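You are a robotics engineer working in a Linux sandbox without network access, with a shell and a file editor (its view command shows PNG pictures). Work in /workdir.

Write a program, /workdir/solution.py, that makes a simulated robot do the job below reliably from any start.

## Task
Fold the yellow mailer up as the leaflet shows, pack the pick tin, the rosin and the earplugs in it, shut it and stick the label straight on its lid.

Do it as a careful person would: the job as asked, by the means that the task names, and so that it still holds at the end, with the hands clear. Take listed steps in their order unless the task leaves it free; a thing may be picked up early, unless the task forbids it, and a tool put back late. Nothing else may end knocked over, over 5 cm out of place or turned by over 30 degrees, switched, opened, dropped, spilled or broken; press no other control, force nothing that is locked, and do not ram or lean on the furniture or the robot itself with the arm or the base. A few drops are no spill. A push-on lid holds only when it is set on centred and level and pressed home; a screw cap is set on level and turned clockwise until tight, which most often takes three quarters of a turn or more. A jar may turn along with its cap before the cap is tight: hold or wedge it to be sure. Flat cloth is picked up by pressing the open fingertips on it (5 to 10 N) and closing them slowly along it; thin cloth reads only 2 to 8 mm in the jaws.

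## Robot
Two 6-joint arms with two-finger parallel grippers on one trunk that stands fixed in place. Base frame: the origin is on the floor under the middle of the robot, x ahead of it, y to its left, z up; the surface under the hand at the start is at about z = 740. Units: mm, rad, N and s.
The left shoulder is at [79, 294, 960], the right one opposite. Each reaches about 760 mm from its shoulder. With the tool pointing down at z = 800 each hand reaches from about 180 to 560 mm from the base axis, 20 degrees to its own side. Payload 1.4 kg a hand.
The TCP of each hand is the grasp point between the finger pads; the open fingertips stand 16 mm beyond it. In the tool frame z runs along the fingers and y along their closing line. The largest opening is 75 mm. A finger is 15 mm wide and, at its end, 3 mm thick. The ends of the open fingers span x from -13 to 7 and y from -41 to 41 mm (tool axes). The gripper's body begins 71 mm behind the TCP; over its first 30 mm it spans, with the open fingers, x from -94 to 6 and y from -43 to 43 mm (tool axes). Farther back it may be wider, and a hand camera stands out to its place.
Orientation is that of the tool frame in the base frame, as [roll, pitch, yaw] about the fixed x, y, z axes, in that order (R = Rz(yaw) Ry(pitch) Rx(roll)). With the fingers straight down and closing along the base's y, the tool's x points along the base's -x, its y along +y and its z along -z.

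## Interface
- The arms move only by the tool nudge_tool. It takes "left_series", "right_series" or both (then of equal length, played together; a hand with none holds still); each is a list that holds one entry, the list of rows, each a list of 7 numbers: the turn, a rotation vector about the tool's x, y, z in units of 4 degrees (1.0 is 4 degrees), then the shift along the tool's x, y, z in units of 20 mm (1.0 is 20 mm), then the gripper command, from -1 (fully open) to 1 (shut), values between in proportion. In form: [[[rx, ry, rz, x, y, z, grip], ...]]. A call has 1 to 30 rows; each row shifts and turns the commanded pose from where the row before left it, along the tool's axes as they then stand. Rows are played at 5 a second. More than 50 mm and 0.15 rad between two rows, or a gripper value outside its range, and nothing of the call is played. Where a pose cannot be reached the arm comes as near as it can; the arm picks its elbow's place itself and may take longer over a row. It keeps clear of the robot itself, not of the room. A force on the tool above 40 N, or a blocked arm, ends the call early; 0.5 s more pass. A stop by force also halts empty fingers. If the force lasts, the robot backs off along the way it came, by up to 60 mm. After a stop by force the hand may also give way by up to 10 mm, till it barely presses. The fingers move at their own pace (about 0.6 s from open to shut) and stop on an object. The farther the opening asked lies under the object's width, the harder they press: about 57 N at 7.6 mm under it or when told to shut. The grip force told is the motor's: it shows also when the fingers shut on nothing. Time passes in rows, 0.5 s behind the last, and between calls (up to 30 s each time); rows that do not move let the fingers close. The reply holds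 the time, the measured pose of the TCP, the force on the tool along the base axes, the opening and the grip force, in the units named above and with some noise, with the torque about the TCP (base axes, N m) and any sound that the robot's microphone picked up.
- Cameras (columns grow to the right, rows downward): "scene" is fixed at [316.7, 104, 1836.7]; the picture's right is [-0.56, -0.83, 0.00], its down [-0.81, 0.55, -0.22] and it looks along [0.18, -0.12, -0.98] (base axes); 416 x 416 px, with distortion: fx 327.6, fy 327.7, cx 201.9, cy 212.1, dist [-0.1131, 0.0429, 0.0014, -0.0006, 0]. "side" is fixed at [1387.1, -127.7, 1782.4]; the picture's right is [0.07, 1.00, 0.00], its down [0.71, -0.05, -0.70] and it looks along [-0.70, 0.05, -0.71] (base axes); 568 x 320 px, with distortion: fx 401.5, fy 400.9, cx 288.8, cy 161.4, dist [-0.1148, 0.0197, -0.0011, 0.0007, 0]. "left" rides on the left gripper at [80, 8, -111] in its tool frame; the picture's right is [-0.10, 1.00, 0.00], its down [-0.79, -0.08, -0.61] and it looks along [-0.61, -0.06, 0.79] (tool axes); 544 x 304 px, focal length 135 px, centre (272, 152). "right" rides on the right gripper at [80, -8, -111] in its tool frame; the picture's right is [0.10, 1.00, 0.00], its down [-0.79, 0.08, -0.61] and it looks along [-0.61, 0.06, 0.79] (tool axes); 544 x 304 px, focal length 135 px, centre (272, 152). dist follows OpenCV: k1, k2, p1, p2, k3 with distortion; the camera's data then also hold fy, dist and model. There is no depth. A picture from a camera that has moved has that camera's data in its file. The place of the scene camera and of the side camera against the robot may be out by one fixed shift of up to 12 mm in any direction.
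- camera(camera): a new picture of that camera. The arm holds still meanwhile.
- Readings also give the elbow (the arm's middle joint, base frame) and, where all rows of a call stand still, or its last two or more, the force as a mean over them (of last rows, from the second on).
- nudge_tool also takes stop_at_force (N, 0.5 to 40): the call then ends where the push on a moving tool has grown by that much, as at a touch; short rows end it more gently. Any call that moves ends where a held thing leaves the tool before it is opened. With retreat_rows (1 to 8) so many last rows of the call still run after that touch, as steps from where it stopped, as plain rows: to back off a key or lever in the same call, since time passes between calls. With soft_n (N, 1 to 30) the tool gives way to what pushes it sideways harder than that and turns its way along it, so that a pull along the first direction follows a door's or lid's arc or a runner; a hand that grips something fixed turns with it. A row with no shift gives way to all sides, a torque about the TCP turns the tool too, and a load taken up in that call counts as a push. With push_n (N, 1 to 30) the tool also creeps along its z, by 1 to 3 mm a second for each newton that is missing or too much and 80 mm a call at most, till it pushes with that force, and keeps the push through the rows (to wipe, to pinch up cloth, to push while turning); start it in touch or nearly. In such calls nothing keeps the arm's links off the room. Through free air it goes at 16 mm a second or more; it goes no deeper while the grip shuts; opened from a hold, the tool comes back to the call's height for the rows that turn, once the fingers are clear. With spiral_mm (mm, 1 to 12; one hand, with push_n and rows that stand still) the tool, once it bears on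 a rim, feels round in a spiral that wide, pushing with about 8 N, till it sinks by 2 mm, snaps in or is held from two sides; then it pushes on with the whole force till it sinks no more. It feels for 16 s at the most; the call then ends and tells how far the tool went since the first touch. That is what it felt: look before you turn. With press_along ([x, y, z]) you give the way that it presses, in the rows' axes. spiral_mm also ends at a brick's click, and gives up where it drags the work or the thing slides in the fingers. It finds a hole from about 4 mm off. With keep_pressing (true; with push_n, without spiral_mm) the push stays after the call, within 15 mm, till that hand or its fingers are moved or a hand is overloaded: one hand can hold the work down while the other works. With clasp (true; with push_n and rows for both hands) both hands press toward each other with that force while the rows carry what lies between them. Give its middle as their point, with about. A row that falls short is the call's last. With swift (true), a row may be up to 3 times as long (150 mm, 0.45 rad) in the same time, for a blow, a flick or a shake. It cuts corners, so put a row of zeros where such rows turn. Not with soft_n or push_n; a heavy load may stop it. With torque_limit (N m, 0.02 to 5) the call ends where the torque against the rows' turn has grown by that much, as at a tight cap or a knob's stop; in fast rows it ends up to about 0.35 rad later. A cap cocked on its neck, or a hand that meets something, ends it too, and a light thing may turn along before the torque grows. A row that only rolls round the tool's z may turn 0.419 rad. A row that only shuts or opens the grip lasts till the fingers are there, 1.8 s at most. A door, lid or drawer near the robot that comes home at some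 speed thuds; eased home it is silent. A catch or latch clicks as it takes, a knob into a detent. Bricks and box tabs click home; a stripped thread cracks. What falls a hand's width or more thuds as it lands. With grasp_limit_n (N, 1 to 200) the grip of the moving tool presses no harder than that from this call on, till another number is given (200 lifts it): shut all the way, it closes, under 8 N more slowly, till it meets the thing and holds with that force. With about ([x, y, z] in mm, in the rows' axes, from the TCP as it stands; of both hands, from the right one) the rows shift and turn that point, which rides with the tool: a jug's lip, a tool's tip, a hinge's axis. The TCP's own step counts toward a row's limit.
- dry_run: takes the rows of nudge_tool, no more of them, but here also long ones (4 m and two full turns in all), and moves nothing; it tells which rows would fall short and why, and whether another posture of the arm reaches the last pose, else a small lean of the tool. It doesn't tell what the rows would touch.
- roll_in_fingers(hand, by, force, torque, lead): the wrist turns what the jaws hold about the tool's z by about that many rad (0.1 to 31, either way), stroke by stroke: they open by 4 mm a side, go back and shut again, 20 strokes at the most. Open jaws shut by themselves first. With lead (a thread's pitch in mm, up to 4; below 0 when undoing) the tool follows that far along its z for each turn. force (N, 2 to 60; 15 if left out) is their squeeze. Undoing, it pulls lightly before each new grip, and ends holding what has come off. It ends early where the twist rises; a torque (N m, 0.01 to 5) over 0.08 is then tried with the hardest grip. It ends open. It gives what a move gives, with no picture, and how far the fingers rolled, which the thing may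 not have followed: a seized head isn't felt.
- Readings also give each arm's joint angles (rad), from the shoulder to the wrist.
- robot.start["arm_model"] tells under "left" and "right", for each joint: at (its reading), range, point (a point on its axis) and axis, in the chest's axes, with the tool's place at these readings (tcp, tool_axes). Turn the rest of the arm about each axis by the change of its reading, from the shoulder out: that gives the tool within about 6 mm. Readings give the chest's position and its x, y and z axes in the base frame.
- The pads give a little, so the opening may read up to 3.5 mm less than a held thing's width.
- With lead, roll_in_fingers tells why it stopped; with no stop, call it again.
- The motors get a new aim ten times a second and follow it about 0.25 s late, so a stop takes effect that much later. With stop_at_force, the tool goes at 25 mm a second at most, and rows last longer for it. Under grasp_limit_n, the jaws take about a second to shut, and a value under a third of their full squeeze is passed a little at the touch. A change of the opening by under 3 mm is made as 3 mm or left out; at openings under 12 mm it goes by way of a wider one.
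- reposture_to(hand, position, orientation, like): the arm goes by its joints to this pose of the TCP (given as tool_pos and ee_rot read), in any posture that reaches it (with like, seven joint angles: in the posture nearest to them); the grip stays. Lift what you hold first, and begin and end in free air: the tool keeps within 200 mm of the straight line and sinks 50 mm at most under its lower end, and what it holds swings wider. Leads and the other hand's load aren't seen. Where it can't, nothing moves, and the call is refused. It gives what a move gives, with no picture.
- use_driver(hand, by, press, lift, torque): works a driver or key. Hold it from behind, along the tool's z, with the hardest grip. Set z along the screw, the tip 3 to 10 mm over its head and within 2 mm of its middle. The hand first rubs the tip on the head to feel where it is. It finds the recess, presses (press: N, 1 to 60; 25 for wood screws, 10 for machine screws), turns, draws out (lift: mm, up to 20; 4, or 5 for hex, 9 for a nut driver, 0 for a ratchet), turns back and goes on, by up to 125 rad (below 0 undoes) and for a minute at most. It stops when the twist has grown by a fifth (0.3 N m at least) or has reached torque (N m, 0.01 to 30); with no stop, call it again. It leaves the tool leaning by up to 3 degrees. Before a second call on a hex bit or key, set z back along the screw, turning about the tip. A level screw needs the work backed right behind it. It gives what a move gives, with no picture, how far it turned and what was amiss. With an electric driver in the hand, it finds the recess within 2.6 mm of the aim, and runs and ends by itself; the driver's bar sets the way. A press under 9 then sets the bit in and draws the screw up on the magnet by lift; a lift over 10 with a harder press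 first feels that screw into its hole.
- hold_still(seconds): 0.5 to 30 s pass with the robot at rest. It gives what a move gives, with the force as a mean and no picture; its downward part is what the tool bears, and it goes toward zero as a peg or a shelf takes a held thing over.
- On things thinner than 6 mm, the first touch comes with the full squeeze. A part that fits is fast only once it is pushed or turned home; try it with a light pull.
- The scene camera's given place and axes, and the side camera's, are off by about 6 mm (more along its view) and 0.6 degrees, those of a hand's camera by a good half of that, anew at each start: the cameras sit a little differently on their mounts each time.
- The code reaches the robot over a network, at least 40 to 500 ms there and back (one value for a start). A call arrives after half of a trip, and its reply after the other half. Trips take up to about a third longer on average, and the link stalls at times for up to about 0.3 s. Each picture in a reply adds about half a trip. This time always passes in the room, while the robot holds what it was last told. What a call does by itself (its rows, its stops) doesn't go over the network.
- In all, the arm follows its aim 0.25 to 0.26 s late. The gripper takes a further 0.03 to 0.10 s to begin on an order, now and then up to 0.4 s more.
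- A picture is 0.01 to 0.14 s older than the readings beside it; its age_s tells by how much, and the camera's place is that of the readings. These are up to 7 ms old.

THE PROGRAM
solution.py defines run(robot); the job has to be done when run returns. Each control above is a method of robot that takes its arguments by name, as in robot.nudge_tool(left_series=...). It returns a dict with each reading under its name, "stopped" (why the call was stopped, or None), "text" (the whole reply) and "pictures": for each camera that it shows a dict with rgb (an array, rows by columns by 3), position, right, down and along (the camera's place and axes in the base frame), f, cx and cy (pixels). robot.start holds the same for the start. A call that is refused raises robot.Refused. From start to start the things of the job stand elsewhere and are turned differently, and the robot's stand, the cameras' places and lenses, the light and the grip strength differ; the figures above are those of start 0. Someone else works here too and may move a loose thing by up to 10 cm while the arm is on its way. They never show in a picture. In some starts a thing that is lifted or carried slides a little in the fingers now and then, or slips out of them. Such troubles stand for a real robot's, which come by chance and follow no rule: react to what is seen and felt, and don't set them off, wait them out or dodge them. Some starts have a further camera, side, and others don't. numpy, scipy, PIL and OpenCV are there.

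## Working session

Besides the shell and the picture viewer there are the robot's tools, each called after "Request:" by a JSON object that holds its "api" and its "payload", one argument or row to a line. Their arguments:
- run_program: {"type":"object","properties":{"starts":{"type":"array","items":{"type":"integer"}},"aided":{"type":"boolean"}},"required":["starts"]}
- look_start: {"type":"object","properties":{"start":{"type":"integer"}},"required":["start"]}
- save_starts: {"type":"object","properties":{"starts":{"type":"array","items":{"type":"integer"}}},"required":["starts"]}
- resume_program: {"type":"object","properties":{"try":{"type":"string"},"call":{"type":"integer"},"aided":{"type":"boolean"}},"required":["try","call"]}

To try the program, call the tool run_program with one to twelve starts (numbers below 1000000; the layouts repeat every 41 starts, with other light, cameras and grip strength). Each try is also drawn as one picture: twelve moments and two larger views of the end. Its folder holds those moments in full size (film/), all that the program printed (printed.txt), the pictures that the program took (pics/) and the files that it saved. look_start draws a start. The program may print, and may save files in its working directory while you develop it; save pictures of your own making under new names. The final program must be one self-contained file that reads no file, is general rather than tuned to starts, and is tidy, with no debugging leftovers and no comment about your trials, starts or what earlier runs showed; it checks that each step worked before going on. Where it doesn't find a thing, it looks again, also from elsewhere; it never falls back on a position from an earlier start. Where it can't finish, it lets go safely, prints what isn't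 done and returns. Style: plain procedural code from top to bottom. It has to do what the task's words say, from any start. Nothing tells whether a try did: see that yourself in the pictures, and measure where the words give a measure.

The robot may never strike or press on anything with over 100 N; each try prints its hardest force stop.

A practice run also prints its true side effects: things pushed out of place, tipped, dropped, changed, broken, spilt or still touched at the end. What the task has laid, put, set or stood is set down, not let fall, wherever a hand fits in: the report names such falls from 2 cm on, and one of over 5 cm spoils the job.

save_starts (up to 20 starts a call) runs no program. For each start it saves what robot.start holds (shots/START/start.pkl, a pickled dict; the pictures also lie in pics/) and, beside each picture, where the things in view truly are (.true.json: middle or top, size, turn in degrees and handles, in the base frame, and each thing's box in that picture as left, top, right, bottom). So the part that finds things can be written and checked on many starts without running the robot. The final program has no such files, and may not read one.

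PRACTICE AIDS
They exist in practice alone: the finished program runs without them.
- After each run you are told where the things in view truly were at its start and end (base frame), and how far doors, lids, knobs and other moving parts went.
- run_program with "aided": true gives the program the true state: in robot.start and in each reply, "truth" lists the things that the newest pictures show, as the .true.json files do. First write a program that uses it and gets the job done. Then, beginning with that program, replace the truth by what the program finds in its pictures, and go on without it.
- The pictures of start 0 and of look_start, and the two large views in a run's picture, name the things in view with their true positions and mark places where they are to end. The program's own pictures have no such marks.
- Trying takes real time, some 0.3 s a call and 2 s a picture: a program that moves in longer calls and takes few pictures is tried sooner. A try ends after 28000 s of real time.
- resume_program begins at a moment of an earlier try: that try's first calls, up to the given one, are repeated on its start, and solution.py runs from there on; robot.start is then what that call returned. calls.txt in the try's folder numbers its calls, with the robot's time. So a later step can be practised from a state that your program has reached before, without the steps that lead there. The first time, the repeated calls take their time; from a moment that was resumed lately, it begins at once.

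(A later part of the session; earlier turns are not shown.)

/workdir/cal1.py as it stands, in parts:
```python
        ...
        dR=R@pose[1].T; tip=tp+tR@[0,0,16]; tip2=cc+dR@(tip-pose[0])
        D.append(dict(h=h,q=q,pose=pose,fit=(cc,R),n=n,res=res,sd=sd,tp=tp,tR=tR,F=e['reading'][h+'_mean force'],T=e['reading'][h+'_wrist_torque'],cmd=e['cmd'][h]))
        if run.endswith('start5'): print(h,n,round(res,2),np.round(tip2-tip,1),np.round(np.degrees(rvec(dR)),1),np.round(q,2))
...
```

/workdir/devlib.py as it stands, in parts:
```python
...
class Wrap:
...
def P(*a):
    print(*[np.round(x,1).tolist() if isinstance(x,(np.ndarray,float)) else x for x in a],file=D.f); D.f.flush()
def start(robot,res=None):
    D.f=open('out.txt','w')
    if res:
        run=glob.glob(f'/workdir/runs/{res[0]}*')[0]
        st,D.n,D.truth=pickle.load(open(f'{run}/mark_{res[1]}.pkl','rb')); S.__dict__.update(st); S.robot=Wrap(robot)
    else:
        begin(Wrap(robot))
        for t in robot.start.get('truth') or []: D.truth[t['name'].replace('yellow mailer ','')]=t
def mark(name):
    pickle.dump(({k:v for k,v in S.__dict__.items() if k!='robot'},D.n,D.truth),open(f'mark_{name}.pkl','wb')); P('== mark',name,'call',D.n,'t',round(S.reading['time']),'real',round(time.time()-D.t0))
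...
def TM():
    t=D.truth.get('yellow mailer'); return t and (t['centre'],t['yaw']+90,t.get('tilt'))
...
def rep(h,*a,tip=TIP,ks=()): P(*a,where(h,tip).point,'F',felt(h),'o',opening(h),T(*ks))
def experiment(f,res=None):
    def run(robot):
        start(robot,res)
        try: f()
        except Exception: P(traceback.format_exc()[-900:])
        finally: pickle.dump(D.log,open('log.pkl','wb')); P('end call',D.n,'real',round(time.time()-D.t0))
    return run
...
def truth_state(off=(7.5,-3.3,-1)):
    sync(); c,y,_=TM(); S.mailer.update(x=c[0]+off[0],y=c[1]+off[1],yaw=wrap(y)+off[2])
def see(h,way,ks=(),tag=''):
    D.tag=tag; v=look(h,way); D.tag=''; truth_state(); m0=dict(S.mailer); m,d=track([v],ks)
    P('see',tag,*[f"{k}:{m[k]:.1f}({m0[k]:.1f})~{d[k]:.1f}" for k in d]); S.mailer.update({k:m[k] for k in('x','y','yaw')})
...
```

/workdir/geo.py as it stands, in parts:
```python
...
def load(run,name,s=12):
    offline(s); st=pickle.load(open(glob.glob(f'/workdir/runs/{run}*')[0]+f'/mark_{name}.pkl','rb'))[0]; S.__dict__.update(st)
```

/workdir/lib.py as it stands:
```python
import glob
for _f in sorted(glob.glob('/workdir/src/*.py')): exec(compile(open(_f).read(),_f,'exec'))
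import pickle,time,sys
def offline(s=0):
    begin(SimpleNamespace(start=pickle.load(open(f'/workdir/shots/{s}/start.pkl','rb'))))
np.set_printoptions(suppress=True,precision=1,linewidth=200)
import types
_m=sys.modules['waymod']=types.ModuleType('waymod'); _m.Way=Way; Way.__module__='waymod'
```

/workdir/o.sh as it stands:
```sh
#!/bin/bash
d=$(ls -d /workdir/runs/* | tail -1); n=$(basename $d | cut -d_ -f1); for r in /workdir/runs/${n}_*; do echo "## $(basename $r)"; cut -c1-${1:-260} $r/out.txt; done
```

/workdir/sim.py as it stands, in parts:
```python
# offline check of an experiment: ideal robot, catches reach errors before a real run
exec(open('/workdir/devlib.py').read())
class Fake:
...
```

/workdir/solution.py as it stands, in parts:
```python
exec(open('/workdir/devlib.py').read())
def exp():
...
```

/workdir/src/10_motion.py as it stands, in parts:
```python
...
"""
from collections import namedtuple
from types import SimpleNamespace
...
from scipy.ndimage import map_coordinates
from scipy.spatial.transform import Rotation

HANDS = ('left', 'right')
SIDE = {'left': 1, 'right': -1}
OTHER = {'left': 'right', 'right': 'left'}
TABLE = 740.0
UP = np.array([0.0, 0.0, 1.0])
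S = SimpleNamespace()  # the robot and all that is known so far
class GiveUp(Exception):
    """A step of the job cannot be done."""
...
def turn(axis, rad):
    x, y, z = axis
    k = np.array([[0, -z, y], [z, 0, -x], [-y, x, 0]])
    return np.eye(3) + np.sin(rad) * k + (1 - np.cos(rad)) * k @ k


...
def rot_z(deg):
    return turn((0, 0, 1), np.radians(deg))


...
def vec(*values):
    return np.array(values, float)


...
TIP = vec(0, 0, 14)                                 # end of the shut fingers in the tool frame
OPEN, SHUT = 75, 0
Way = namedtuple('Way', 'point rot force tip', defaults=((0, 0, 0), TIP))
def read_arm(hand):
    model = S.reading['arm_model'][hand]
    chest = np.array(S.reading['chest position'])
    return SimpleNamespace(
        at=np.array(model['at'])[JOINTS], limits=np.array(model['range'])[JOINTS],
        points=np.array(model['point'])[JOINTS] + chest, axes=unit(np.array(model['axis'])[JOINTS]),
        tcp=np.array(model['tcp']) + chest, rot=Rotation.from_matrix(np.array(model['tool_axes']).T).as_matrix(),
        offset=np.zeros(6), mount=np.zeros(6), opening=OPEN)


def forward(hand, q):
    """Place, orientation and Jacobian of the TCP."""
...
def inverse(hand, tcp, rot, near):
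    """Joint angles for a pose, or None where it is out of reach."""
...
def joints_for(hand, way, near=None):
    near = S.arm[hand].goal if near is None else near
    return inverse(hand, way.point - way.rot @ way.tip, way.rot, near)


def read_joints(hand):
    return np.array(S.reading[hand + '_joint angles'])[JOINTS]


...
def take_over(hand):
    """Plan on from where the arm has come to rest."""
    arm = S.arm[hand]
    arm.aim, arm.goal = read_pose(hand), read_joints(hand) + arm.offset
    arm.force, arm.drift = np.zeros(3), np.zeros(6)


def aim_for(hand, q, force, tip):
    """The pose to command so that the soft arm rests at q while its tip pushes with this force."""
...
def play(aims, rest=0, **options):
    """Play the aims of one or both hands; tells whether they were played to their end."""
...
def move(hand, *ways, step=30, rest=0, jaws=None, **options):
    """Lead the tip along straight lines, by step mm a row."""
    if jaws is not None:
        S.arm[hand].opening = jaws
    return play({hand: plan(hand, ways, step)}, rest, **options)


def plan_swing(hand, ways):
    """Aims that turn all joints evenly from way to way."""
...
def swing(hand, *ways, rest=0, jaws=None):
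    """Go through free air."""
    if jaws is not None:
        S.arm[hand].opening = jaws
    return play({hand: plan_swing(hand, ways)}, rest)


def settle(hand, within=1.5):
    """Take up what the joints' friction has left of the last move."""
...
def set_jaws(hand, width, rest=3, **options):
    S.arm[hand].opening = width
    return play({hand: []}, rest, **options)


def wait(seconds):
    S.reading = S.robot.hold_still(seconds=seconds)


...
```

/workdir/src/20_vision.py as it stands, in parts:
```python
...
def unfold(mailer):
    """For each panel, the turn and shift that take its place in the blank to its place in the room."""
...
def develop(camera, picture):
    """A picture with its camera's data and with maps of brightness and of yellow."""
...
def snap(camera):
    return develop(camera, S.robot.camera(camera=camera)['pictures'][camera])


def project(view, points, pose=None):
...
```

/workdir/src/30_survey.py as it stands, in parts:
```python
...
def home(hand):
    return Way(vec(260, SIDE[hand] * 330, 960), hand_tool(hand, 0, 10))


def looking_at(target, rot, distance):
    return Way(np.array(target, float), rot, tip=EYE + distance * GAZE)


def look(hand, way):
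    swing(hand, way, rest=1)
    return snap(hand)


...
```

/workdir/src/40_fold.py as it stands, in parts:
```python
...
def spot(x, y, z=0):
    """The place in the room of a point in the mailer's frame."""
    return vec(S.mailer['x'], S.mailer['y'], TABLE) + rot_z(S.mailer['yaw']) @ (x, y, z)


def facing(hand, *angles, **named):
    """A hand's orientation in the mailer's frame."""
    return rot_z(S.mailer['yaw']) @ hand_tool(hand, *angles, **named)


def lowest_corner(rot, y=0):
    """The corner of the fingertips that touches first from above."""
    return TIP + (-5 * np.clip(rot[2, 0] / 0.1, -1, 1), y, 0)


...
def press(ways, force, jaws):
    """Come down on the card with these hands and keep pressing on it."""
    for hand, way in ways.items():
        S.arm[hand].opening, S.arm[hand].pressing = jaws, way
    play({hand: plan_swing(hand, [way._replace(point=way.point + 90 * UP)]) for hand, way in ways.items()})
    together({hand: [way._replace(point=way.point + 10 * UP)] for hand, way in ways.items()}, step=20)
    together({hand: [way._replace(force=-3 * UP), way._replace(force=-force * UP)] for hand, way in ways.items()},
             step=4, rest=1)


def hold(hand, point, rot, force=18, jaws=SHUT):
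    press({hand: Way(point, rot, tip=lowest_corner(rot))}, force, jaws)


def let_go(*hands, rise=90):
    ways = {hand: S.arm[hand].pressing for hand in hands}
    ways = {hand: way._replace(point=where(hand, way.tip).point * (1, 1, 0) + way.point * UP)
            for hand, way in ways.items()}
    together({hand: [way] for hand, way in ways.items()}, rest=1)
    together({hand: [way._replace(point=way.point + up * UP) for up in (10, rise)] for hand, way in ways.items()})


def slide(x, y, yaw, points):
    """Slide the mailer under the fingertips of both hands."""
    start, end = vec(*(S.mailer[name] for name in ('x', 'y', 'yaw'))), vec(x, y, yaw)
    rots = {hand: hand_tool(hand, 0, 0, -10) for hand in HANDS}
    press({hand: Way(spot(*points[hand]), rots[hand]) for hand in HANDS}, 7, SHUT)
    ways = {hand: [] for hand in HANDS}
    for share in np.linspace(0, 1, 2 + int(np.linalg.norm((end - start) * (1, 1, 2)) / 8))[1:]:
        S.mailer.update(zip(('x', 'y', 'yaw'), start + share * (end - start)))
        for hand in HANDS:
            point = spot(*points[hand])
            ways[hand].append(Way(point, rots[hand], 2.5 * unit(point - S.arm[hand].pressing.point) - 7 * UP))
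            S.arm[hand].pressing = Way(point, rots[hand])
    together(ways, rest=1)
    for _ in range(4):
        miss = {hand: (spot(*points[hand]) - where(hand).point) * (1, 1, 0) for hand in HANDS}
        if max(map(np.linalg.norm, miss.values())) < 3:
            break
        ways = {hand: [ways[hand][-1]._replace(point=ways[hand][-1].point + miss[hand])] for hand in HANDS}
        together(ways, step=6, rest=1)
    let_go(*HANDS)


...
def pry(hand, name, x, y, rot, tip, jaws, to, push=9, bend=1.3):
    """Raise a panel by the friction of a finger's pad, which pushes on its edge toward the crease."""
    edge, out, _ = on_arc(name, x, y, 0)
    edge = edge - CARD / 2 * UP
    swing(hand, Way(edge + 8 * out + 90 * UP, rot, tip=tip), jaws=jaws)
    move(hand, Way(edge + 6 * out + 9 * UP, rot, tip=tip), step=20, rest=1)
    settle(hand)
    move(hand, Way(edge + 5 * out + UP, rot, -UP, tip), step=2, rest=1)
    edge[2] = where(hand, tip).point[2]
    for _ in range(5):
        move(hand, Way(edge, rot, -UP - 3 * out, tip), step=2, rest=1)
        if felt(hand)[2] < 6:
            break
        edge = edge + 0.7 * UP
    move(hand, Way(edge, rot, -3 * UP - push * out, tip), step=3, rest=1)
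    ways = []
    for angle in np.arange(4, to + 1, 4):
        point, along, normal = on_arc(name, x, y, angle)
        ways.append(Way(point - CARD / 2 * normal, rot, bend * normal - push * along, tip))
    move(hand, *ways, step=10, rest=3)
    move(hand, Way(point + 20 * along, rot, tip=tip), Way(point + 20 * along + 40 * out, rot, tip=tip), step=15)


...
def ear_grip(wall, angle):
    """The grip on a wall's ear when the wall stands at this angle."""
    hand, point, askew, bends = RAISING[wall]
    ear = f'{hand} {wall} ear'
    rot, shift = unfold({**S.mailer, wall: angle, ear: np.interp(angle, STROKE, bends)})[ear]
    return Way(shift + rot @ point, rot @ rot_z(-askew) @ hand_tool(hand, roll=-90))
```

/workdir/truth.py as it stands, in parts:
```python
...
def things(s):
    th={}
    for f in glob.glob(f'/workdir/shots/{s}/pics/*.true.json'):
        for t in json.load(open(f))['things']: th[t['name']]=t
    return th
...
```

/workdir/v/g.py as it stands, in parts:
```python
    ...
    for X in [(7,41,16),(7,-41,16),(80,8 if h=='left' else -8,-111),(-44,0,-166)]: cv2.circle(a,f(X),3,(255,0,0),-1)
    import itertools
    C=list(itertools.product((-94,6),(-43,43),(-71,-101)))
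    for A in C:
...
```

```bash
cd /workdir; cat > src/25_paths.py <<'E'


# ---------------------------------------------------------------- ways through free air

FINGER = [(0, 2, 10, 6), (-8, 3, -2, 9), (-2, 5, -18, 9), (-20, 4, -14, 9), (-34, 6, -28, 10), (-6, 9, -38, 13),
          (-50, 9, -42, 12), (-28, 12, -52, 15), (-2, 13, -58, 14), (-68, 12, -56, 14), (-88, 13, -62, 13)]
RAIL = [(x, y, -82, 16) for x in (-82, -56, -32, -6) for y in (-37, -12, 12, 37)]
MOTORS = [(-44, 0, -112, 34), (-44, 0, -140, 34), (-44, 0, -168, 34)]
CAMERA = [(82, 0, -112, 22), (52, 0, -120, 12), (28, 0, -122, 12), (2, 0, -122, 14)]


def arm_balls(hand):
    """Balls that fill an arm's shape: for each joint, the centres and radii of those that it carries."""
    arm = S.arm[hand]
    shoulder, elbow, wrist, hinge = arm.points[1:5]
    fingers = [(x, side * (y + arm.opening / 2), z, radius) for x, y, z, radius in FINGER for side in (1, -1)]
    balls = np.array(fingers + RAIL + MOTORS + CAMERA + arm.load, float)
    return {1: (np.linspace(shoulder, elbow, 7), np.full(7, 42)), 2: (np.linspace(elbow, wrist, 8), np.full(8, 38)),
            3: (np.array([hinge + 22 * arm.axes[4], (wrist + hinge) / 2]), np.full(2, 38)),
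            5: (arm.tcp + balls[:, :3] @ arm.rot.T, balls[:, 3])}


def balls_at(hand, postures):
    """The balls' centres for each of these postures, and their radii."""
    arm, balls = S.arm[hand], arm_balls(hand)
    rot, shift, centres = np.eye(3)[None], np.zeros((1, 3)), []
    for joint, angles in enumerate((np.atleast_2d(postures) - arm.at).T):
        pivot = rot @ arm.points[joint] + shift
        rot = rot @ Rotation.from_rotvec(np.outer(angles, arm.axes[joint])).as_matrix()
        shift = pivot - rot @ arm.points[joint]
        if joint in balls:
            centres.append(balls[joint][0] @ rot.transpose(0, 2, 1) + shift[:, None])
    return np.concatenate(centres, axis=1), np.concatenate([radii for _, radii in balls.values()])


def card_distance(points, mailer, skip=()):
    """How far the points are from the mailer; 80 stands for more."""
    distance = np.full(points.shape[:-1], 80.0)
    for name, (rot, shift) in unfold(mailer).items():
        local, corners = (points - shift) @ rot, np.array(PANELS[name].outline, float)
        near = np.linalg.norm(local - local.clip((*corners.min(axis=0), 0), (*corners.max(axis=0), 0)), axis=-1) < 80
        if name not in skip and near.any():
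            sides, offsets = np.roll(corners, -1, axis=0) - corners, local[near][:, None, :2] - corners
            cross = sides[:, 0] * offsets[..., 1] - sides[:, 1] * offsets[..., 0]
            shares = ((offsets * sides).sum(axis=-1) / (sides ** 2).sum(axis=-1)).clip(0, 1)
            beside = np.linalg.norm(offsets - shares[..., None] * sides, axis=-1).min(axis=1)
            beside[(cross >= 0).all(axis=1) | (cross <= 0).all(axis=1)] = 0
            distance[near] = np.minimum(distance[near], np.hypot(beside, local[near][:, 2]) - CARD / 2)
    return distance


def box_distance(points, box):
    local = (points - box.middle) @ rot_z(box.yaw)
    return np.linalg.norm((np.abs(local) - np.array(box.size) / 2).clip(0), axis=-1)


def room(hand, postures, skip=()):
    """For each posture, how far the arm keeps from all around it that is not named in skip."""
    centres, radii = balls_at(hand, postures)
    others, sizes = balls_at(OTHER[hand], S.arm[OTHER[hand]].goal)
    gaps = [(cdist(centres.reshape(-1, 3), others[0]) - sizes).min(axis=1).reshape(centres.shape[:2]) - ARM_GAP,
            card_distance(centres, S.mailer, skip), centres[..., 2] - TABLE + 100 * ('table' in skip)]
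    gaps += [box_distance(centres, box) for name, box in S.things.items() if name not in skip]
    return (np.min(gaps, axis=0) - radii).min(axis=1)


def stations(start, end, step):
    return np.linspace(start, end, int(np.linalg.norm((end - start) * vec(1.3, 1, 1, 1, 1, 1)) / step) + 2)


def route(hand, end):
    """The postures of a short way to the end that keeps clear of everything."""
    arm, chance = S.arm[hand], np.random.default_rng(1)
    ends = np.array([arm.goal, end])
    tight, places = room(hand, ends), balls_at(hand, ends)[0]

    def is_clear(postures, margin):
        away = np.linalg.norm(balls_at(hand, postures)[0][:, None] - places, axis=-1).mean(axis=-1)
        return room(hand, postures) > np.minimum(margin, (tight - 2 + away * margin / 150).min(axis=1))

    if is_clear(stations(*ends, 0.04), 25).all():
        return [end]
    nodes = [*ends, joints_for(hand, home(hand))]
    for posture in ends:
        tcp, rot, _ = forward(hand, posture)
        for back, up, out in itertools.product((0, 50, 110), (0, 50, 120), (0, 100)):
            nodes.append(inverse(hand, tcp - back * rot[:, 2] + (0, SIDE[hand] * out, up), rot, posture))
    nodes = np.array([node for node in nodes if node is not None])
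    for margin in (25, 18, 12, 6):
        blend = chance.random((80, 1))
        more = blend * chance.choice(nodes, 80) + (1 - blend) * chance.choice(nodes, 80) + chance.normal(0, 0.2, (80, 6))
        nodes = np.vstack([nodes, more.clip(*(arm.limits + arm.offset[:, None] + [0.03, -0.03]).T)])
        usable = np.vstack([ends, nodes[2:][is_clear(nodes[2:], margin)]])
        lengths = cdist(usable, usable) + 0.3
        for _ in range(150):
            before, path = dijkstra(lengths, indices=1, return_predecessors=True)[1], [0]
            while before[path[-1]] >= 0:
                path.append(before[path[-1]])
            if path[-1] != 1:
                break
            blocked = next(((a, b) for a, b in zip(path, path[1:])
                            if not is_clear(stations(usable[a], usable[b], 0.04), margin).all()), None)
            if blocked is None:
                return usable[path[1:]]
            lengths[blocked] = lengths[blocked[::-1]] = 0
    raise GiveUp(f'the {hand} hand finds no free way')


def travel(hand, way, jaws=None, rest=0):
    """Go round all that is in the way; the jaws take their opening on the way."""
    arm, end = S.arm[hand], joints_for(hand, way)
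    if end is None:
        raise GiveUp(f'the {hand} hand cannot reach {np.round(way.point)}')
    if jaws is not None:
        arm.opening = jaws
    aims = []
    for posture in route(hand, end):
        aims += aims[-1:] + [aim_for(hand, q, np.zeros(3), TIP) for q in stations(arm.goal, posture, 0.12)[1:]]
    return play({hand: aims}, rest)
E
python - <<'E'
s=open('src/10_motion.py').read()
s=s.replace('from collections import namedtuple','import itertools\nfrom collections import namedtuple').replace('from scipy.spatial.transform','from scipy.sparse.csgraph import dijkstra\nfrom scipy.spatial.distance import cdist\nfrom scipy.spatial.transform')
s=s.replace('mount=np.zeros(6), opening=OPEN)','mount=np.zeros(6), opening=OPEN, load=[])')
open('src/10_motion.py','w').write(s)
E
cat > t.py <<'E'
from lib import *
offline(12); ims=[]
for n in (96,129):
    e=pickle.load(open(f'v/e{n}.pkl','rb')); S.reading=e['reading']; S.arm=e['arm']; v=develop(e['cam'],e['pic']); k=5
    im=cv2.resize((255*(e['pic']['rgb']/255)**.6).astype('u1'),None,fx=k,fy=k,interpolation=cv2.INTER_CUBIC)
    for h in HANDS:
        S.arm[h].load=[]; c,r=balls_at(h,read_joints(h)+S.arm[h].offset); c=c[0]-(7.5,-3.3,0)
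        for p,u,rr in zip(c,project(v,c),r): cv2.circle(im,tuple(np.round((u+.5)*k).astype(int).tolist()),int(rr*v.focus[0]/((p-v.place)@v.axes[:,2])*k),(0,255,0),1)
    u=(project(v,vec(400,0,860))*k).astype(int); ims.append(cv2.getRectSubPix(im,(760,900),(float(u[0]),float(u[1]))))
cv2.imwrite('v/m.png',np.hstack(ims)[...,::-1])
offline(12); d=pickle.load(open('runs/034_start12/dry.pkl','rb')); res=[]
for pr,Rr,pl,Rl,k,why in d:
    if 'other' not in why: continue
    qr=joints_for('right',Way(pr,Rr)); g=[]
    for p in pl[max(k-1,0):k+1]:
        ql=joints_for('left',Way(p,Rl))
        if ql is None or qr is None: continue
        a,ra=balls_at('left',ql); b,rb=balls_at('right',qr); D=cdist(a[0],b[0])-ra[:,None]-rb; i,j=np.unravel_index(D.argmin(),D.shape); g.append((round(D.min()),int(i),int(j)))
    res.append((k,g))
print(sorted([(g[-1],k) for k,g in res if g]))
E
python t.py
```

```text
[((-36, 55, 31), 21), ((-33, 39, 55), 24), ((-32, 55, 41), 24), ((-31, 36, 55), 23), ((-30, 37, 55), 19), ((-28, 37, 56), 14), ((-26, 32, 31), 18), ((-26, 32, 46), 16), ((-26, 38, 15), 23), ((-26, 39, 46), 14), ((-25, 28, 50), 17), ((-25, 34, 55), 25), ((-25, 40, 35), 12), ((-25, 50, 29), 23), ((-24, 28, 53), 20), ((-24, 32, 55), 21), ((-24, 34, 54), 19), ((-24, 37, 42), 14), ((-24, 38, 56), 21), ((-24, 39, 49), 25), ((-24, 55, 33), 23), ((-23, 30, 55), 24), ((-23, 32, 41), 21), ((-23, 32, 46), 15), ((-23, 32, 48), 24), ((-23, 38, 15), 19), ((-23, 38, 15), 20), ((-23, 39, 37), 23), ((-23, 55, 37), 20), ((-22, 32, 46), 18), ((-22, 46, 31), 17), ((-21, 25, 50), 22), ((-21, 55, 37), 18), ((-20, 41, 31), 17), ((-20, 43, 54), 20), ((-19, 24, 53), 20), ((-18, 28, 53), 21), ((-18, 36, 50), 21), ((-18, 37, 40), 22), ((-18, 37, 60), 20), ((-18, 55, 35), 15), ((-17, 32, 31), 17), ((-16, 26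, 50), 19), ((-15, 15, 15), 15), ((-15, 29, 39), 19), ((-14, 38, 55), 15), ((-13, 15, 11), 25), ((-13, 37, 42), 11), ((-12, 35, 46), 18), ((-12, 42, 37), 10), ((-10, 38, 57), 25), ((-10, 51, 37), 12), ((-7, 20, 33), 14), ((-7, 37, 37), 17), ((-4, 38, 57), 25), ((2, 37, 41), 13), ((8, 38, 61), 15)]
```

View /workdir/v/m.png

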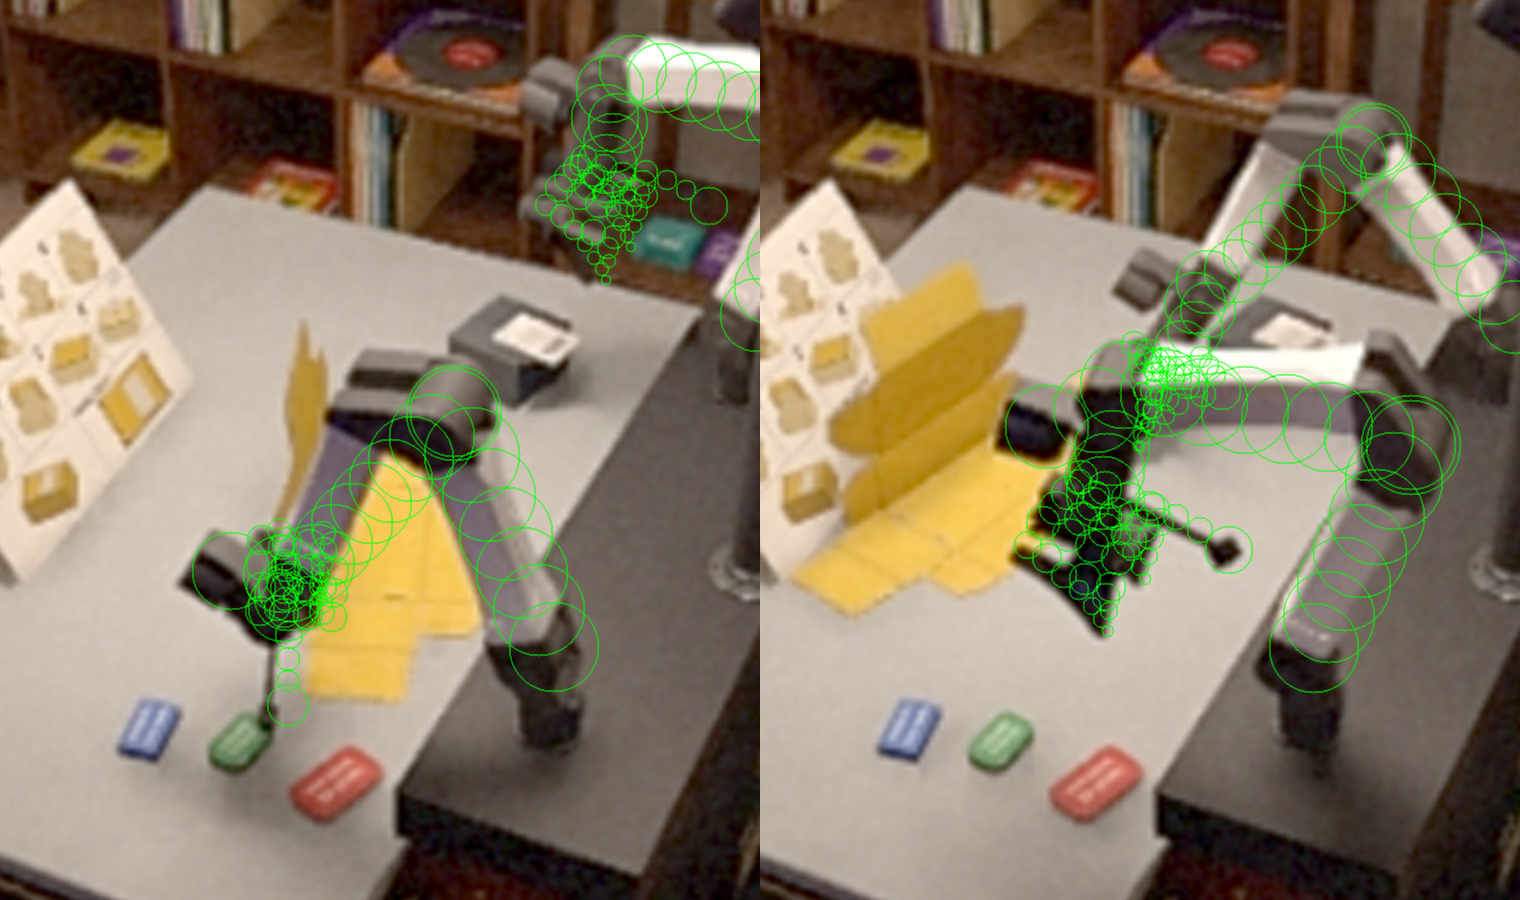

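```bash
cd /workdir; python - <<'E'
s=open('src/25_paths.py').read()
s=s.replace("""    fingers = [(x, side""","""    knee = wrist + 0.97 * turn(arm.axes[3], 0.24) @ (elbow - wrist)
    fingers = [(x, side""")
s=s.replace("""    return {1: (np.linspace(shoulder, elbow, 7), np.full(7, 42)), 2: (np.linspace(elbow, wrist, 8), np.full(8, 38)),
            3: (np.array([hinge + 22 * arm.axes[4], (wrist + hinge) / 2]), np.full(2, 38)),""","""    return {1: (np.linspace(shoulder, elbow, 7), np.full(7, 44)), 2: (np.linspace(knee, wrist, 8), np.full(8, 38)),
            3: (np.array([hinge + 30 * arm.axes[4], (wrist + hinge) / 2]), np.full(2, 38)),""")
s=s.replace(" - ARM_GAP,",",")
s=s.replace("CAMERA = [(82, 0, -112, 22), (52, 0, -120, 12), (28, 0, -122, 12), (2, 0, -122, 14)]\n","CAMERA = [(82, 0, -112, 22), (52, 0, -120, 12), (28, 0, -122, 12), (2, 0, -122, 14)]\n\nBox = namedtuple('Box', 'middle yaw size')\nSTAND = Box(vec(0, 0, 825), 0, (320, 900, 50))\n")
open('src/25_paths.py','w').write(s)
s=open('src/10_motion.py').read()
s=s.replace("    for hand in HANDS:\n        take_over(hand)\n","    S.things = {'stand': STAND}\n    for hand in HANDS:\n        take_over(hand)\n") if 'S.things' not in s else s
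open('src/10_motion.py','w').write(s)
s=open('src/40_fold.py').read()
s=s.replace("""        S.arm[hand].opening, S.arm[hand].pressing = jaws, way
    play({hand: plan_swing(hand, [way._replace(point=way.point + 90 * UP)]) for hand, way in ways.items()})
""","""        S.arm[hand].pressing = way
        travel(hand, way._replace(point=way.point + 35 * UP), jaws)
""").replace("swing(hand, Way(edge + 8 * out + 90 * UP, rot, tip=tip), jaws=jaws)","travel(hand, Way(edge + 8 * out + 40 * UP, rot, tip=tip), jaws)").replace("rise=90","rise=35")
open('src/40_fold.py','w').write(s)
s=open('src/30_survey.py').read()
s=s.replace("    swing(hand, way, rest=1)\n    return snap(hand)","    (travel if hasattr(S, 'mailer') else swing)(hand, way, rest=1)\n    return snap(hand)")
open('src/30_survey.py','w').write(s)
s=open('lib.py').read()
s+="_m.Box=Box; Box.__module__='waymod'\n"
open('lib.py','w').write(s)
s=open('devlib.py').read()
s=s.replace("S.robot=Wrap(robot)\n","S.robot=Wrap(robot)\n        for a in S.arm.values(): a.load=getattr(a,'load',[])\n        if not hasattr(S,'things'): S.things={'stand':STAND,'feeder':Box(vec(387,-373,778),-13,(130,120,76))}\n",1)
open('devlib.py','w').write(s)
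s=open('solution.py').read()
s=s.replace('swing(','travel(').replace("    travel(o,home(o))\n    hold","    t=time.time(); travel(o,home(o)); P('t',time.time()-t)\n    hold")
open('solution.py','w').write(s)
E
grep -n "things" src/10_motion.py
cat > t.py <<'E'
from geo import *
load('032','back'); S.things={'stand':STAND}
for a in S.arm.values(): a.load=[]
S.mailer.update({'back':84,'x':399,'y':-7,'yaw':20,'left back ear':-10})
t=time.time(); r=route('left',joints_for('left',home('left'))); print(time.time()-t,np.degrees(S.arm['left'].goal),np.degrees(r),room('left',r),room('left',S.arm['left'].goal))
E
python t.py
```

```text
283:    S.things = {'stand': STAND}
0.011391639709472656 [ -5.4  22.9 138.7 -10.5  26.5 -58.3] [[ -8.  -15.6 118.5  67.2  88.6  -7.9]] [36.] [25.7]
```

Request:
{"api": "resume_program", "payload": {
  "try": "032_start12",
  "call": 95,
  "aided": true
}}

```text
start 12: the program ran to its end; ended at 282 s after 45 calls; force stops 0; side effects: none; picture: runs/038_start12/film.png
truly, at the start (base frame, mm): yellow mailer middle [334.0, 1.0, 741.0], turned -89.0 degrees; pick tin middle [260.0, 361.0, 748.0], turned -108.0 degrees; yellow mailer inside top [338.0, 1.0, 743.0], turned -89.0 degrees; rosin middle [469.0, 374.0, 748.0], turned -80.0 degrees; earplugs middle [374.0, 350.0, 748.0], turned -97.0 degrees; label middle [342.0, -362.0, 815.0], turned -102.0 degrees; yellow mailer left inner wall middle [330.0, 221.0, 741.0], turned to 0.0 degrees (shut 90.0, open 0.0); yellow mailer left wall top middle [330.0, 181.0, 741.0], turned to 0.0 degrees (shut 90.0, open 0.0); yellow mailer front wall middle [238.0, -1.0, 741.0], turned to 0.0 degrees (shut 90.0, open 0.0); yellow mailer right front ear middle [241.0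, -128.0, 741.0], turned to -0.0 degrees (shut 90.0, open 0.0); yellow mailer left outer wall middle [331.0, 141.0, 741.0], turned to -0.0 degrees (shut 90.0, open 0.0); yellow mailer right outer wall middle [336.0, -140.0, 741.0], turned to -0.0 degrees (shut 90.0, open 0.0); yellow mailer left back ear middle [426.0, 129.0, 741.0], turned to 0.0 degrees (shut 90.0, open 0.0); yellow mailer right wall top middle [337.0, -180.0, 741.0], turned to 0.0 degrees (shut 90.0, open 0.0); yellow mailer back wall middle [430.0, 2.0, 741.0], turned to -0.0 degrees (shut 90.0, open 0.0); yellow mailer left front ear middle [237.0, 125.0, 741.0], turned to -0.0 degrees (shut 90.0, open 0.0)
truly, at the end (base frame, mm): yellow mailer middle [431.0, 34.0, 741.0], turned -63.0 degrees; pick tin middle [260.0, 361.0, 748.0], turned -108.0 degrees; yellow mailer inside top [434.0, 36.0, 743.0], turned -63.0 degrees; rosin middle [469.0, 374.0, 748.0], turned -80.0 degrees; earplugs middle [374.0, 350.0, 748.0], turned -97.0 degrees; label middle [342.0, -362.0, 815.0], turned -102.0 degrees; yellow mailer right front ear middle [408.0, -118.0, 761.0], turned to 12.0 degrees (shut 90.0, open 0.0); yellow mailer right outer wall middle [494.0, -91.0, 741.0], turned to -0.0 degrees (shut 90.0, open 0.0); yellow mailer right wall top middle [513.0, -127.0, 742.0], turned to 0.2 degrees (shut 90.0, open 0.0); yellow mailer right inner wall middle [531.0, -162.0, 742.0], turned to -0.0 degrees (shut 90.0, open 0.0); yellow mailer front wall middle [348.0, -8.0, 757.0], turned to 24.4 degrees (shut 90.0, open 0.0); yellow mailer right back ear middle [550.0, -47.0, 776.0], turned to -7.3 degrees (shut 90.0, open 0.0); label feeder middle [379.0, -370.0, 777.0], turned -102.0 degrees; yellow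 mailer right lid wing middle [561.0, -34.0, 870.0], turned to 0.0 degrees (shut 90.0, open 0.0); yellow mailer back wall middle [490.0, 64.0, 778.0], turned to 78.5 degrees (shut 90.0, open 0.0); yellow mailer lid middle [506.0, 73.0, 870.0], turned to 0.2 degrees (shut 90.0, open 0.0)
truly, parts that move: yellow mailer left inner wall turns from 90 (shut) to 0 (open) degrees: 0 at the start, 0 to 0 on the way, -0 at the end; yellow mailer left wall top turns from 90 (shut) to 0 (open) degrees: 0 at the start, 0 to 0 on the way, 0 at the end; yellow mailer front wall turns from 90 (shut) to 0 (open) degrees: 0 at the start, -0.8 to 54.6 on the way, 24.4 at the end; yellow mailer right front ear turns from 90 (shut) to 0 (open) degrees: -0 at the start, -0 to 48.9 on the way, 12 at the end; yellow mailer left outer wall turns from 90 (shut) to 0 (open) degrees: -0 at the start, -0 to 0.3 on the way, 0.3 at the end; yellow mailer right outer wall turns from 90 (shut) to 0 (open) degrees: -0 at the start, -0 to 0.7 on the way, -0 at the end; yellow mailer left back ear turns from 90 (shut) to 0 (open) degrees: 0 at the start, -0.1 to 0 on the way, -0.1 at the end; yellow mailer right wall top turns from 90 (shut) to 0 (open) degrees: 0 at the start, 0 to 0.2 on the way, 0.2 at the end
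```

```bash
cd /workdir; ./o.sh; python mont.py - -9:
```

```text
## 038_start12
399.5 -7.3 20.0
t 4.0
hold [376.2, -3.6, 738.9] F [-1.4, 3.8, 27.5] o 74.9 []
see  x:397.2(399.5)~0.3 y:-6.7(-7.3)~0.2 yaw:20.1(20.0)~0.1 back:83.1(83.9)~0.3
pried [357.9, -175.1, 809.8] F [-2.2, -0.1, -1.3] o 75.0 [0.8, 83.9, 22.4, 1.1, -7.3]
([392.0, -4.0, 741.0], 21.0, 0)
see  x:396.3(399.5)~0.3 y:-5.9(-7.3)~0.2 yaw:19.9(20.0)~0.1 right front ear:17.6(22.4)~1.0
== mark ear call 113 t 226 real 59
at [331.3, -158.6, 759.5] [325.5, -166.5, 753.9] F [-4.4, -8.4, 1.5] o 26.8 [0.6, 83.9, 19.1, 1.1, -7.3]
shut [327.4, -165.4, 759.8] F [-5.5, -10.8, 5.1] o 2.1 [0.4, 83.6, 37.9, 1.1, -7.3]
== mark pinch call 125 t 250 real 107
30 [346.3, -154.1, 783.1] [352.9, -155.3, 782.9] F [-2.9, -0.8, 4.2] o 2.2 [25.1, 81.4, 35.2, 1.1, -7.3]
    ([402.0, 7.0, 741.0], 23.0, 0) [3.0, -3.6, -0.3]
60 [369.0, -147.9, 795.3] [376.3, -148.6, 799.4] F [-3.8, -1.9, 7.8] o 2.2 [54.6, 81.3, 25.8, 1.1, -7.3]
    ([402.0, 8.0, 743.0], 23.0, 1) [2.0, -3.7, -0.7]
  ! 130 stopped in row 8 (right hand): the held thing left the tool; the commanded pose is now the measured one []
90 [387.0, -145.2, 795.5] [387.1, -146.8, 781.4] F [0.3, -0.6, -0.2] o 0.0 [24.8, 79.1, 9.9, 1.1, -7.3]
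    ([426.0, 27.0, 741.0], 25.0, 0) [-0.3, -0.3, -0.1]
120 [402.6, -138.5, 792.4] [397.1, -144.0, 777.4] F [0.8, -1.5, -0.6] o 0.0 [24.7, 79.1, 7.9, 1.1, -7.3]
    ([428.0, 29.0, 741.0], 26.0, 0) [0.7, 0.1, -0.1]
146 [419.6, -131.0, 781.1] [418.8, -135.4, 766.1] F [-2.6, -0.1, 1.2] o 0.0 [24.5, 78.9, 4.2, 1.1, -7.3]
    ([431.0, 33.0, 741.0], 28.0, 0) [0.2, -0.4, 0.1]
held [419.0, -135.0, 765.9] F [-2.2, 0.0, 1.3] o 0.0 [24.5, 78.9, 4.2, 1.1, -7.3]
back [385.2, -151.0, 779.4] F [-1.1, -1.0, 2.5] o 0.0 [24.4, 78.8, 12.1, 1.1, -7.3]
([428.0, 31.0, 741.0], 26.0, 0)
Traceback (most recent call last):
  File "<string>", line 50, in run
  File "solution.py", line 24, in exp
    set_jaws(h,20,rest=3); move(h,w._replace(point=w.point-60*w.rot[:,2],force=vec(0,0,0)),step=15); snap(h); snap('side'); rep(h,'off',ks=ks); P(TM())
                           ~~~~^^^^^^^^^^^^^^^^^^^^^^^^^^^^^^^^^^^^^^^^^^^^^^^^^^^^^^^^^^^^^^^^^^^^
  File "/workdir/src/10_motion.py", line 233, in move
    return play({hand: plan(hand, ways, step)}, rest, **options)
                       ~~~~^^^^^^^^^^^^^^^^^^
  File "/workdir/src/10_motion.py", line 193, in plan
    raise GiveUp(f'the {hand} hand cannot reach {np.round(between.point)}')
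<run_path>.GiveUp: the right hand cannot reach [ 409. -192.  826.]

end call 140 real 172
```

View /workdir/v/m.png

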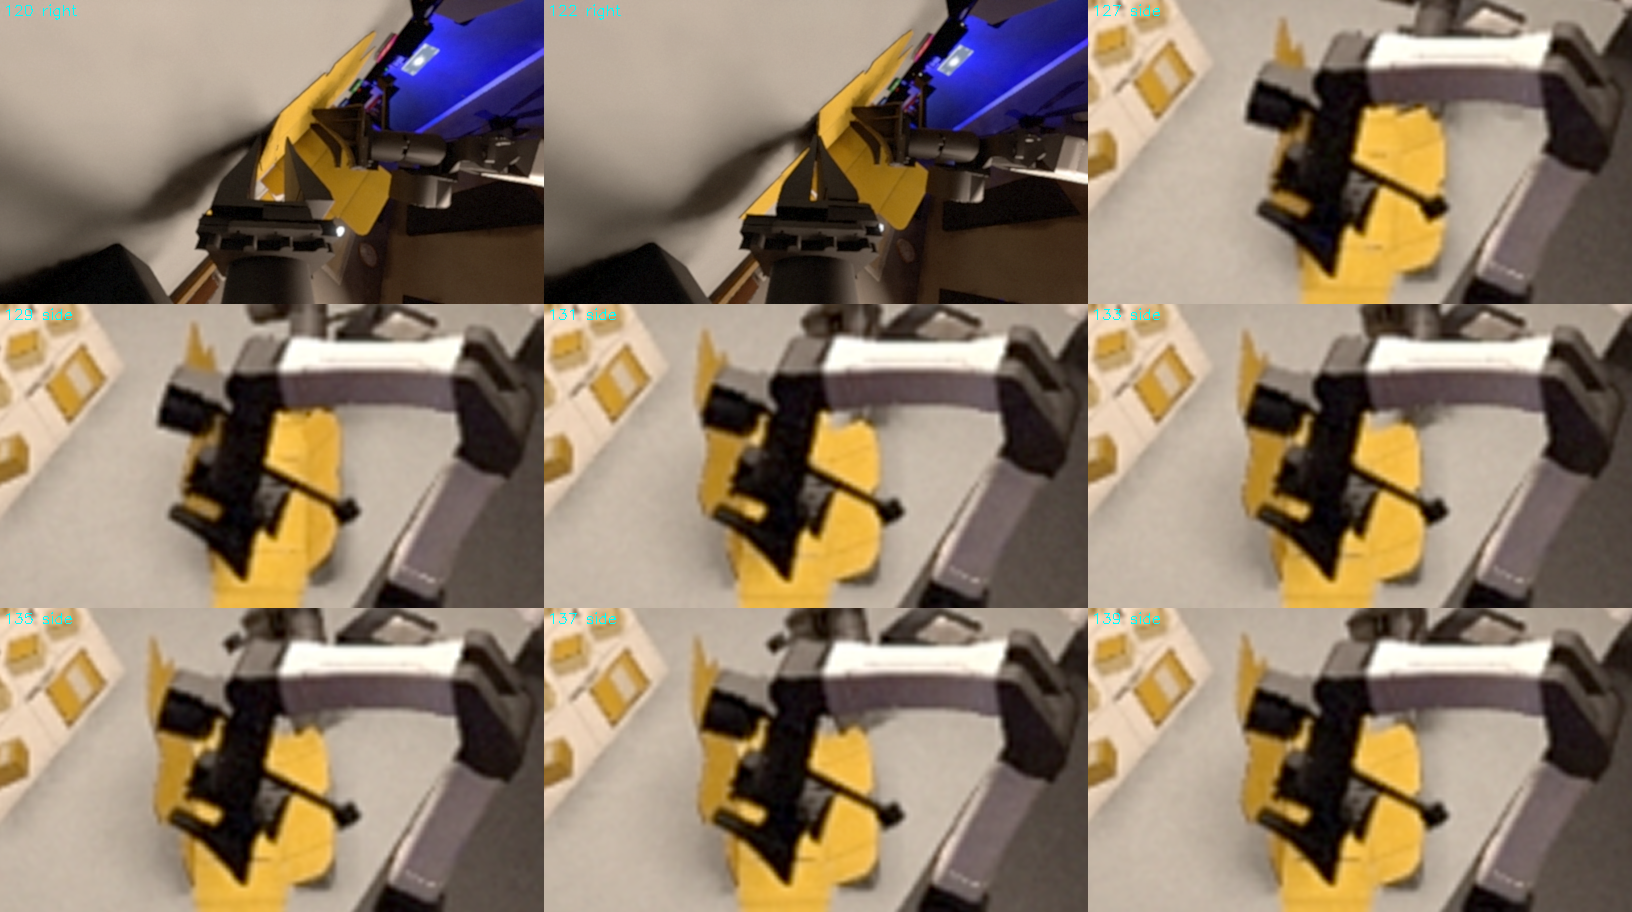

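```bash
cd /workdir
cat > solution.py <<'E'
exec(open('/workdir/devlib.py').read())
def exp():
    h='right'; o='left'; ks=('front','back','right front ear','left front ear','right back ear')
    snap('side'); truth_state()
    hold(o,spot(-15,10,3),facing(o,-70,35),20,75); rep(o,'hold')
    LK=lambda:looking_at(spot(-60,-100,10),facing(h,-40,0,-20),220)
    see(h,LK(),('back',)); mark('held')
    R=facing(h,0,0,-10,0); tip=lowest_corner(R,-25)
    pry(h,'right front ear',-95,-155,R,tip,50,84); snap(h); rep(h,'pried',ks=ks); P(TM())
    see(h,LK(),('right front ear',))
    mark('ear')
    g=ear_grip('front',0); back=-g.rot[:,2]
    travel(h,g._replace(point=g.point+50*back),jaws=24); move(h,g._replace(point=g.point+38*back),step=6,rest=1); settle(h); snap(h); move(h,g,step=6,rest=1); snap(h); rep(h,'at',g.point,ks=ks)
    set_jaws(h,0,rest=6); snap(h); rep(h,'shut',ks=ks)
    let_go(o); travel(o,home(o))
    mark('pinch')
    def st(a0,a1):
        W=[ear_grip('front',a)._replace(force=-3*UP) for a in np.linspace(a0,a1,int(abs(a1-a0)/4)+1)[1:]]
        assert move(h,*W,step=10,rest=1); return W[-1]
    for a0,a1 in ((0,30),(30,60),(60,90),(90,120),(120,146)):
        w=st(a0,a1); snap(h); rep(h,a1,w.point,ks=ks); P('   ',TM(),np.array(S.reading[h+'_wrist_torque'])*10)
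    wait(12); snap('side'); rep(h,'held',ks=ks)
    w=st(146,90); snap(h); rep(h,'back',ks=ks); P(TM())
    set_jaws(h,20,rest=3); move(h,w._replace(point=w.point-45*w.rot[:,2],force=vec(0,0,0)),step=15); snap(h); snap('side'); rep(h,'off',ks=ks); P(TM())
    mark('front')
run=experiment(exp,('032','back'))
E
```

```text
(no output)
```

Request:
{"api": "resume_program", "payload": {
  "try": "032_start12",
  "call": 95,
  "aided": true
}}

```text
start 12: the program ran to its end; ended at 281 s after 47 calls; force stops 0; side effects: none; picture: runs/039_start12/film.png
truly, at the start (base frame, mm): yellow mailer middle [334.0, 1.0, 741.0], turned -89.0 degrees; pick tin middle [260.0, 361.0, 748.0], turned -108.0 degrees; yellow mailer inside top [338.0, 1.0, 743.0], turned -89.0 degrees; rosin middle [469.0, 374.0, 748.0], turned -80.0 degrees; earplugs middle [374.0, 350.0, 748.0], turned -97.0 degrees; label middle [342.0, -362.0, 815.0], turned -102.0 degrees; yellow mailer left inner wall middle [330.0, 221.0, 741.0], turned to 0.0 degrees (shut 90.0, open 0.0); yellow mailer left wall top middle [330.0, 181.0, 741.0], turned to 0.0 degrees (shut 90.0, open 0.0); yellow mailer front wall middle [238.0, -1.0, 741.0], turned to 0.0 degrees (shut 90.0, open 0.0); yellow mailer right front ear middle [241.0, -128.0, 741.0], turned to -0.0 degrees (shut 90.0, open 0.0); yellow mailer left outer wall middle [331.0, 141.0, 741.0], turned to -0.0 degrees (shut 90.0, open 0.0); yellow mailer right outer wall middle [336.0, -140.0, 741.0], turned to -0.0 degrees (shut 90.0, open 0.0); yellow mailer left back ear middle [426.0, 129.0, 741.0], turned to 0.0 degrees (shut 90.0, open 0.0); yellow mailer right wall top middle [337.0, -180.0, 741.0], turned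 to 0.0 degrees (shut 90.0, open 0.0); yellow mailer back wall middle [430.0, 2.0, 741.0], turned to -0.0 degrees (shut 90.0, open 0.0); yellow mailer left front ear middle [237.0, 125.0, 741.0], turned to -0.0 degrees (shut 90.0, open 0.0)
truly, at the end (base frame, mm): yellow mailer middle [405.0, -2.0, 741.0], turned -74.0 degrees; pick tin middle [260.0, 361.0, 748.0], turned -108.0 degrees; yellow mailer inside top [409.0, -1.0, 743.0], turned -74.0 degrees; rosin middle [469.0, 374.0, 748.0], turned -80.0 degrees; earplugs middle [374.0, 350.0, 748.0], turned -97.0 degrees; label middle [342.0, -362.0, 815.0], turned -102.0 degrees; yellow mailer right front ear middle [383.0, -141.0, 777.0], turned to 5.1 degrees (shut 90.0, open 0.0); yellow mailer right wall top middle [456.0, -176.0, 742.0], turned to 0.2 degrees (shut 90.0, open 0.0); yellow mailer right outer wall middle [445.0, -137.0, 742.0], turned to 0.1 degrees (shut 90.0, open 0.0); yellow mailer right inner wall middle [467.0, -214.0, 742.0], turned to -0.0 degrees (shut 90.0, open 0.0); yellow mailer right back ear middle [506.0, -104.0, 776.0], turned to -7.3 degrees (shut 90.0, open 0.0); yellow mailer right lid wing middle [516.0, -94.0, 871.0], turned to 0.0 degrees (shut 90.0, open 0.0); yellow mailer front wall middle [345.0, -20.0, 778.0], turned to 84.8 degrees (shut 90.0, open 0.0); label feeder middle [379.0, -370.0, 777.0], turned -102.0 degrees; yellow mailer back wall middle [467.0, 16.0, 778.0], turned to 80.4 degrees (shut 90.0, open 0.0); yellow mailer lid middle [482.0, 20.0, 871.0], turned to 0.3 degrees (shut 90.0, open 0.0)
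truly, parts that move: yellow mailer left inner wall turns from 90 (shut) to 0 (open) degrees: 0 at the start, 0 to 0 on the way, -0 at the end; yellow mailer left wall top turns from 90 (shut) to 0 (open) degrees: 0 at the start, 0 to 0 on the way, 0 at the end; yellow mailer front wall turns from 90 (shut) to 0 (open) degrees: 0 at the start, 0 to 142.5 on the way, 84.8 at the end; yellow mailer right front ear turns from 90 (shut) to 0 (open) degrees: -0 at the start, -23.1 to 85.9 on the way, 5.1 at the end; yellow mailer left outer wall turns from 90 (shut) to 0 (open) degrees: -0 at the start, -0 to -0 on the way, 0 at the end; yellow mailer right outer wall turns from 90 (shut) to 0 (open) degrees: -0 at the start, -0 to 1.9 on the way, 0.1 at the end; yellow mailer left back ear turns from 90 (shut) to 0 (open) degrees: 0 at the start, -0.1 to 0 on the way, -0.1 at the end; yellow mailer right wall top turns from 90 (shut) to 0 (open) degrees: 0 at the start, 0 to 0.2 on the way, 0.2 at the end
```

```bash
cd /workdir; ./o.sh; python mont.py - -12:
```

```text
## 039_start12
hold [374.3, 4.3, 739.8] F [-3.3, 3.8, 24.8] o 74.9 []
see  x:397.0(399.5)~0.3 y:-6.9(-7.3)~0.2 yaw:19.9(20.0)~0.1 back:83.0(83.9)~0.3
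== mark held call 101 t 204 real 23
pried [348.3, -155.9, 820.1] F [1.1, 0.4, -0.2] o 50.0 [1.2, 83.9, 44.0, 1.1, -7.3]
([392.0, -4.0, 741.0], 21.0, 0)
see  x:398.0(399.5)~0.3 y:-7.2(-7.3)~0.2 yaw:19.6(20.0)~0.1 right front ear:39.9(44.0)~1.7
== mark ear call 112 t 224 real 63
at [332.4, -159.5, 759.5] [328.1, -160.0, 757.4] F [1.9, -0.7, -0.7] o 24.0 [1.2, 83.9, 44.0, 1.1, -7.3]
shut [328.2, -160.3, 757.1] F [0.5, -1.7, 1.1] o 2.1 [0.9, 83.9, 39.6, 1.1, -7.3]
== mark pinch call 124 t 247 real 110
30 [347.4, -155.1, 783.1] [350.1, -156.9, 780.6] F [-2.2, 0.1, 2.3] o 2.1 [27.5, 82.1, 36.7, 1.1, -7.3]
    ([398.0, -3.0, 742.0], 22.0, 0) [2.0, -2.7, -0.1]
60 [370.1, -149.0, 795.3] [373.4, -150.2, 795.5] F [-2.8, -0.8, 5.5] o 2.1 [57.4, 81.9, 28.4, 1.1, -7.3]
    ([399.0, -2.0, 742.0], 22.0, 0) [1.4, -3.0, -0.4]
90 [388.1, -146.4, 795.5] [392.7, -146.1, 798.3] F [1.5, -0.2, 3.6] o 2.1 [86.3, 81.8, 5.2, 1.1, -7.3]
    ([401.0, 0.0, 743.0], 21.0, 1) [1.2, -1.9, 0.5]
120 [403.8, -139.7, 792.4] [408.9, -138.5, 795.0] F [3.4, -0.6, 1.9] o 2.1 [115.9, 81.8, -18.8, 1.1, -7.3]
    ([400.0, -2.0, 745.0], 21.0, 2) [0.9, -1.5, 0.7]
146 [420.8, -132.4, 781.1] [427.0, -130.2, 787.1] F [-1.1, -0.5, 3.4] o 2.1 [140.5, 81.1, -22.2, 1.1, -7.3]
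    ([404.0, -2.0, 743.0], 18.0, 2) [3.1, -2.0, 0.0]
held [427.9, -131.2, 783.4] F [-1.2, -0.1, 3.6] o 2.1 [142.5, 81.1, -23.1, 1.1, -7.3]
back [390.5, -145.4, 797.5] F [-2.4, 1.0, 4.9] o 2.1 [89.7, 80.7, 8.5, 1.1, -7.3]
([405.0, -3.0, 745.0], 17.0, 2)
off [404.0, -182.0, 815.6] F [-4.1, 1.3, 0.4] o 20.1 [84.8, 80.4, 5.1, 1.1, -7.3]
([405.0, -2.0, 741.0], 16.0, 0)
== mark front call 142 t 280 real 192
end call 142 real 192
```

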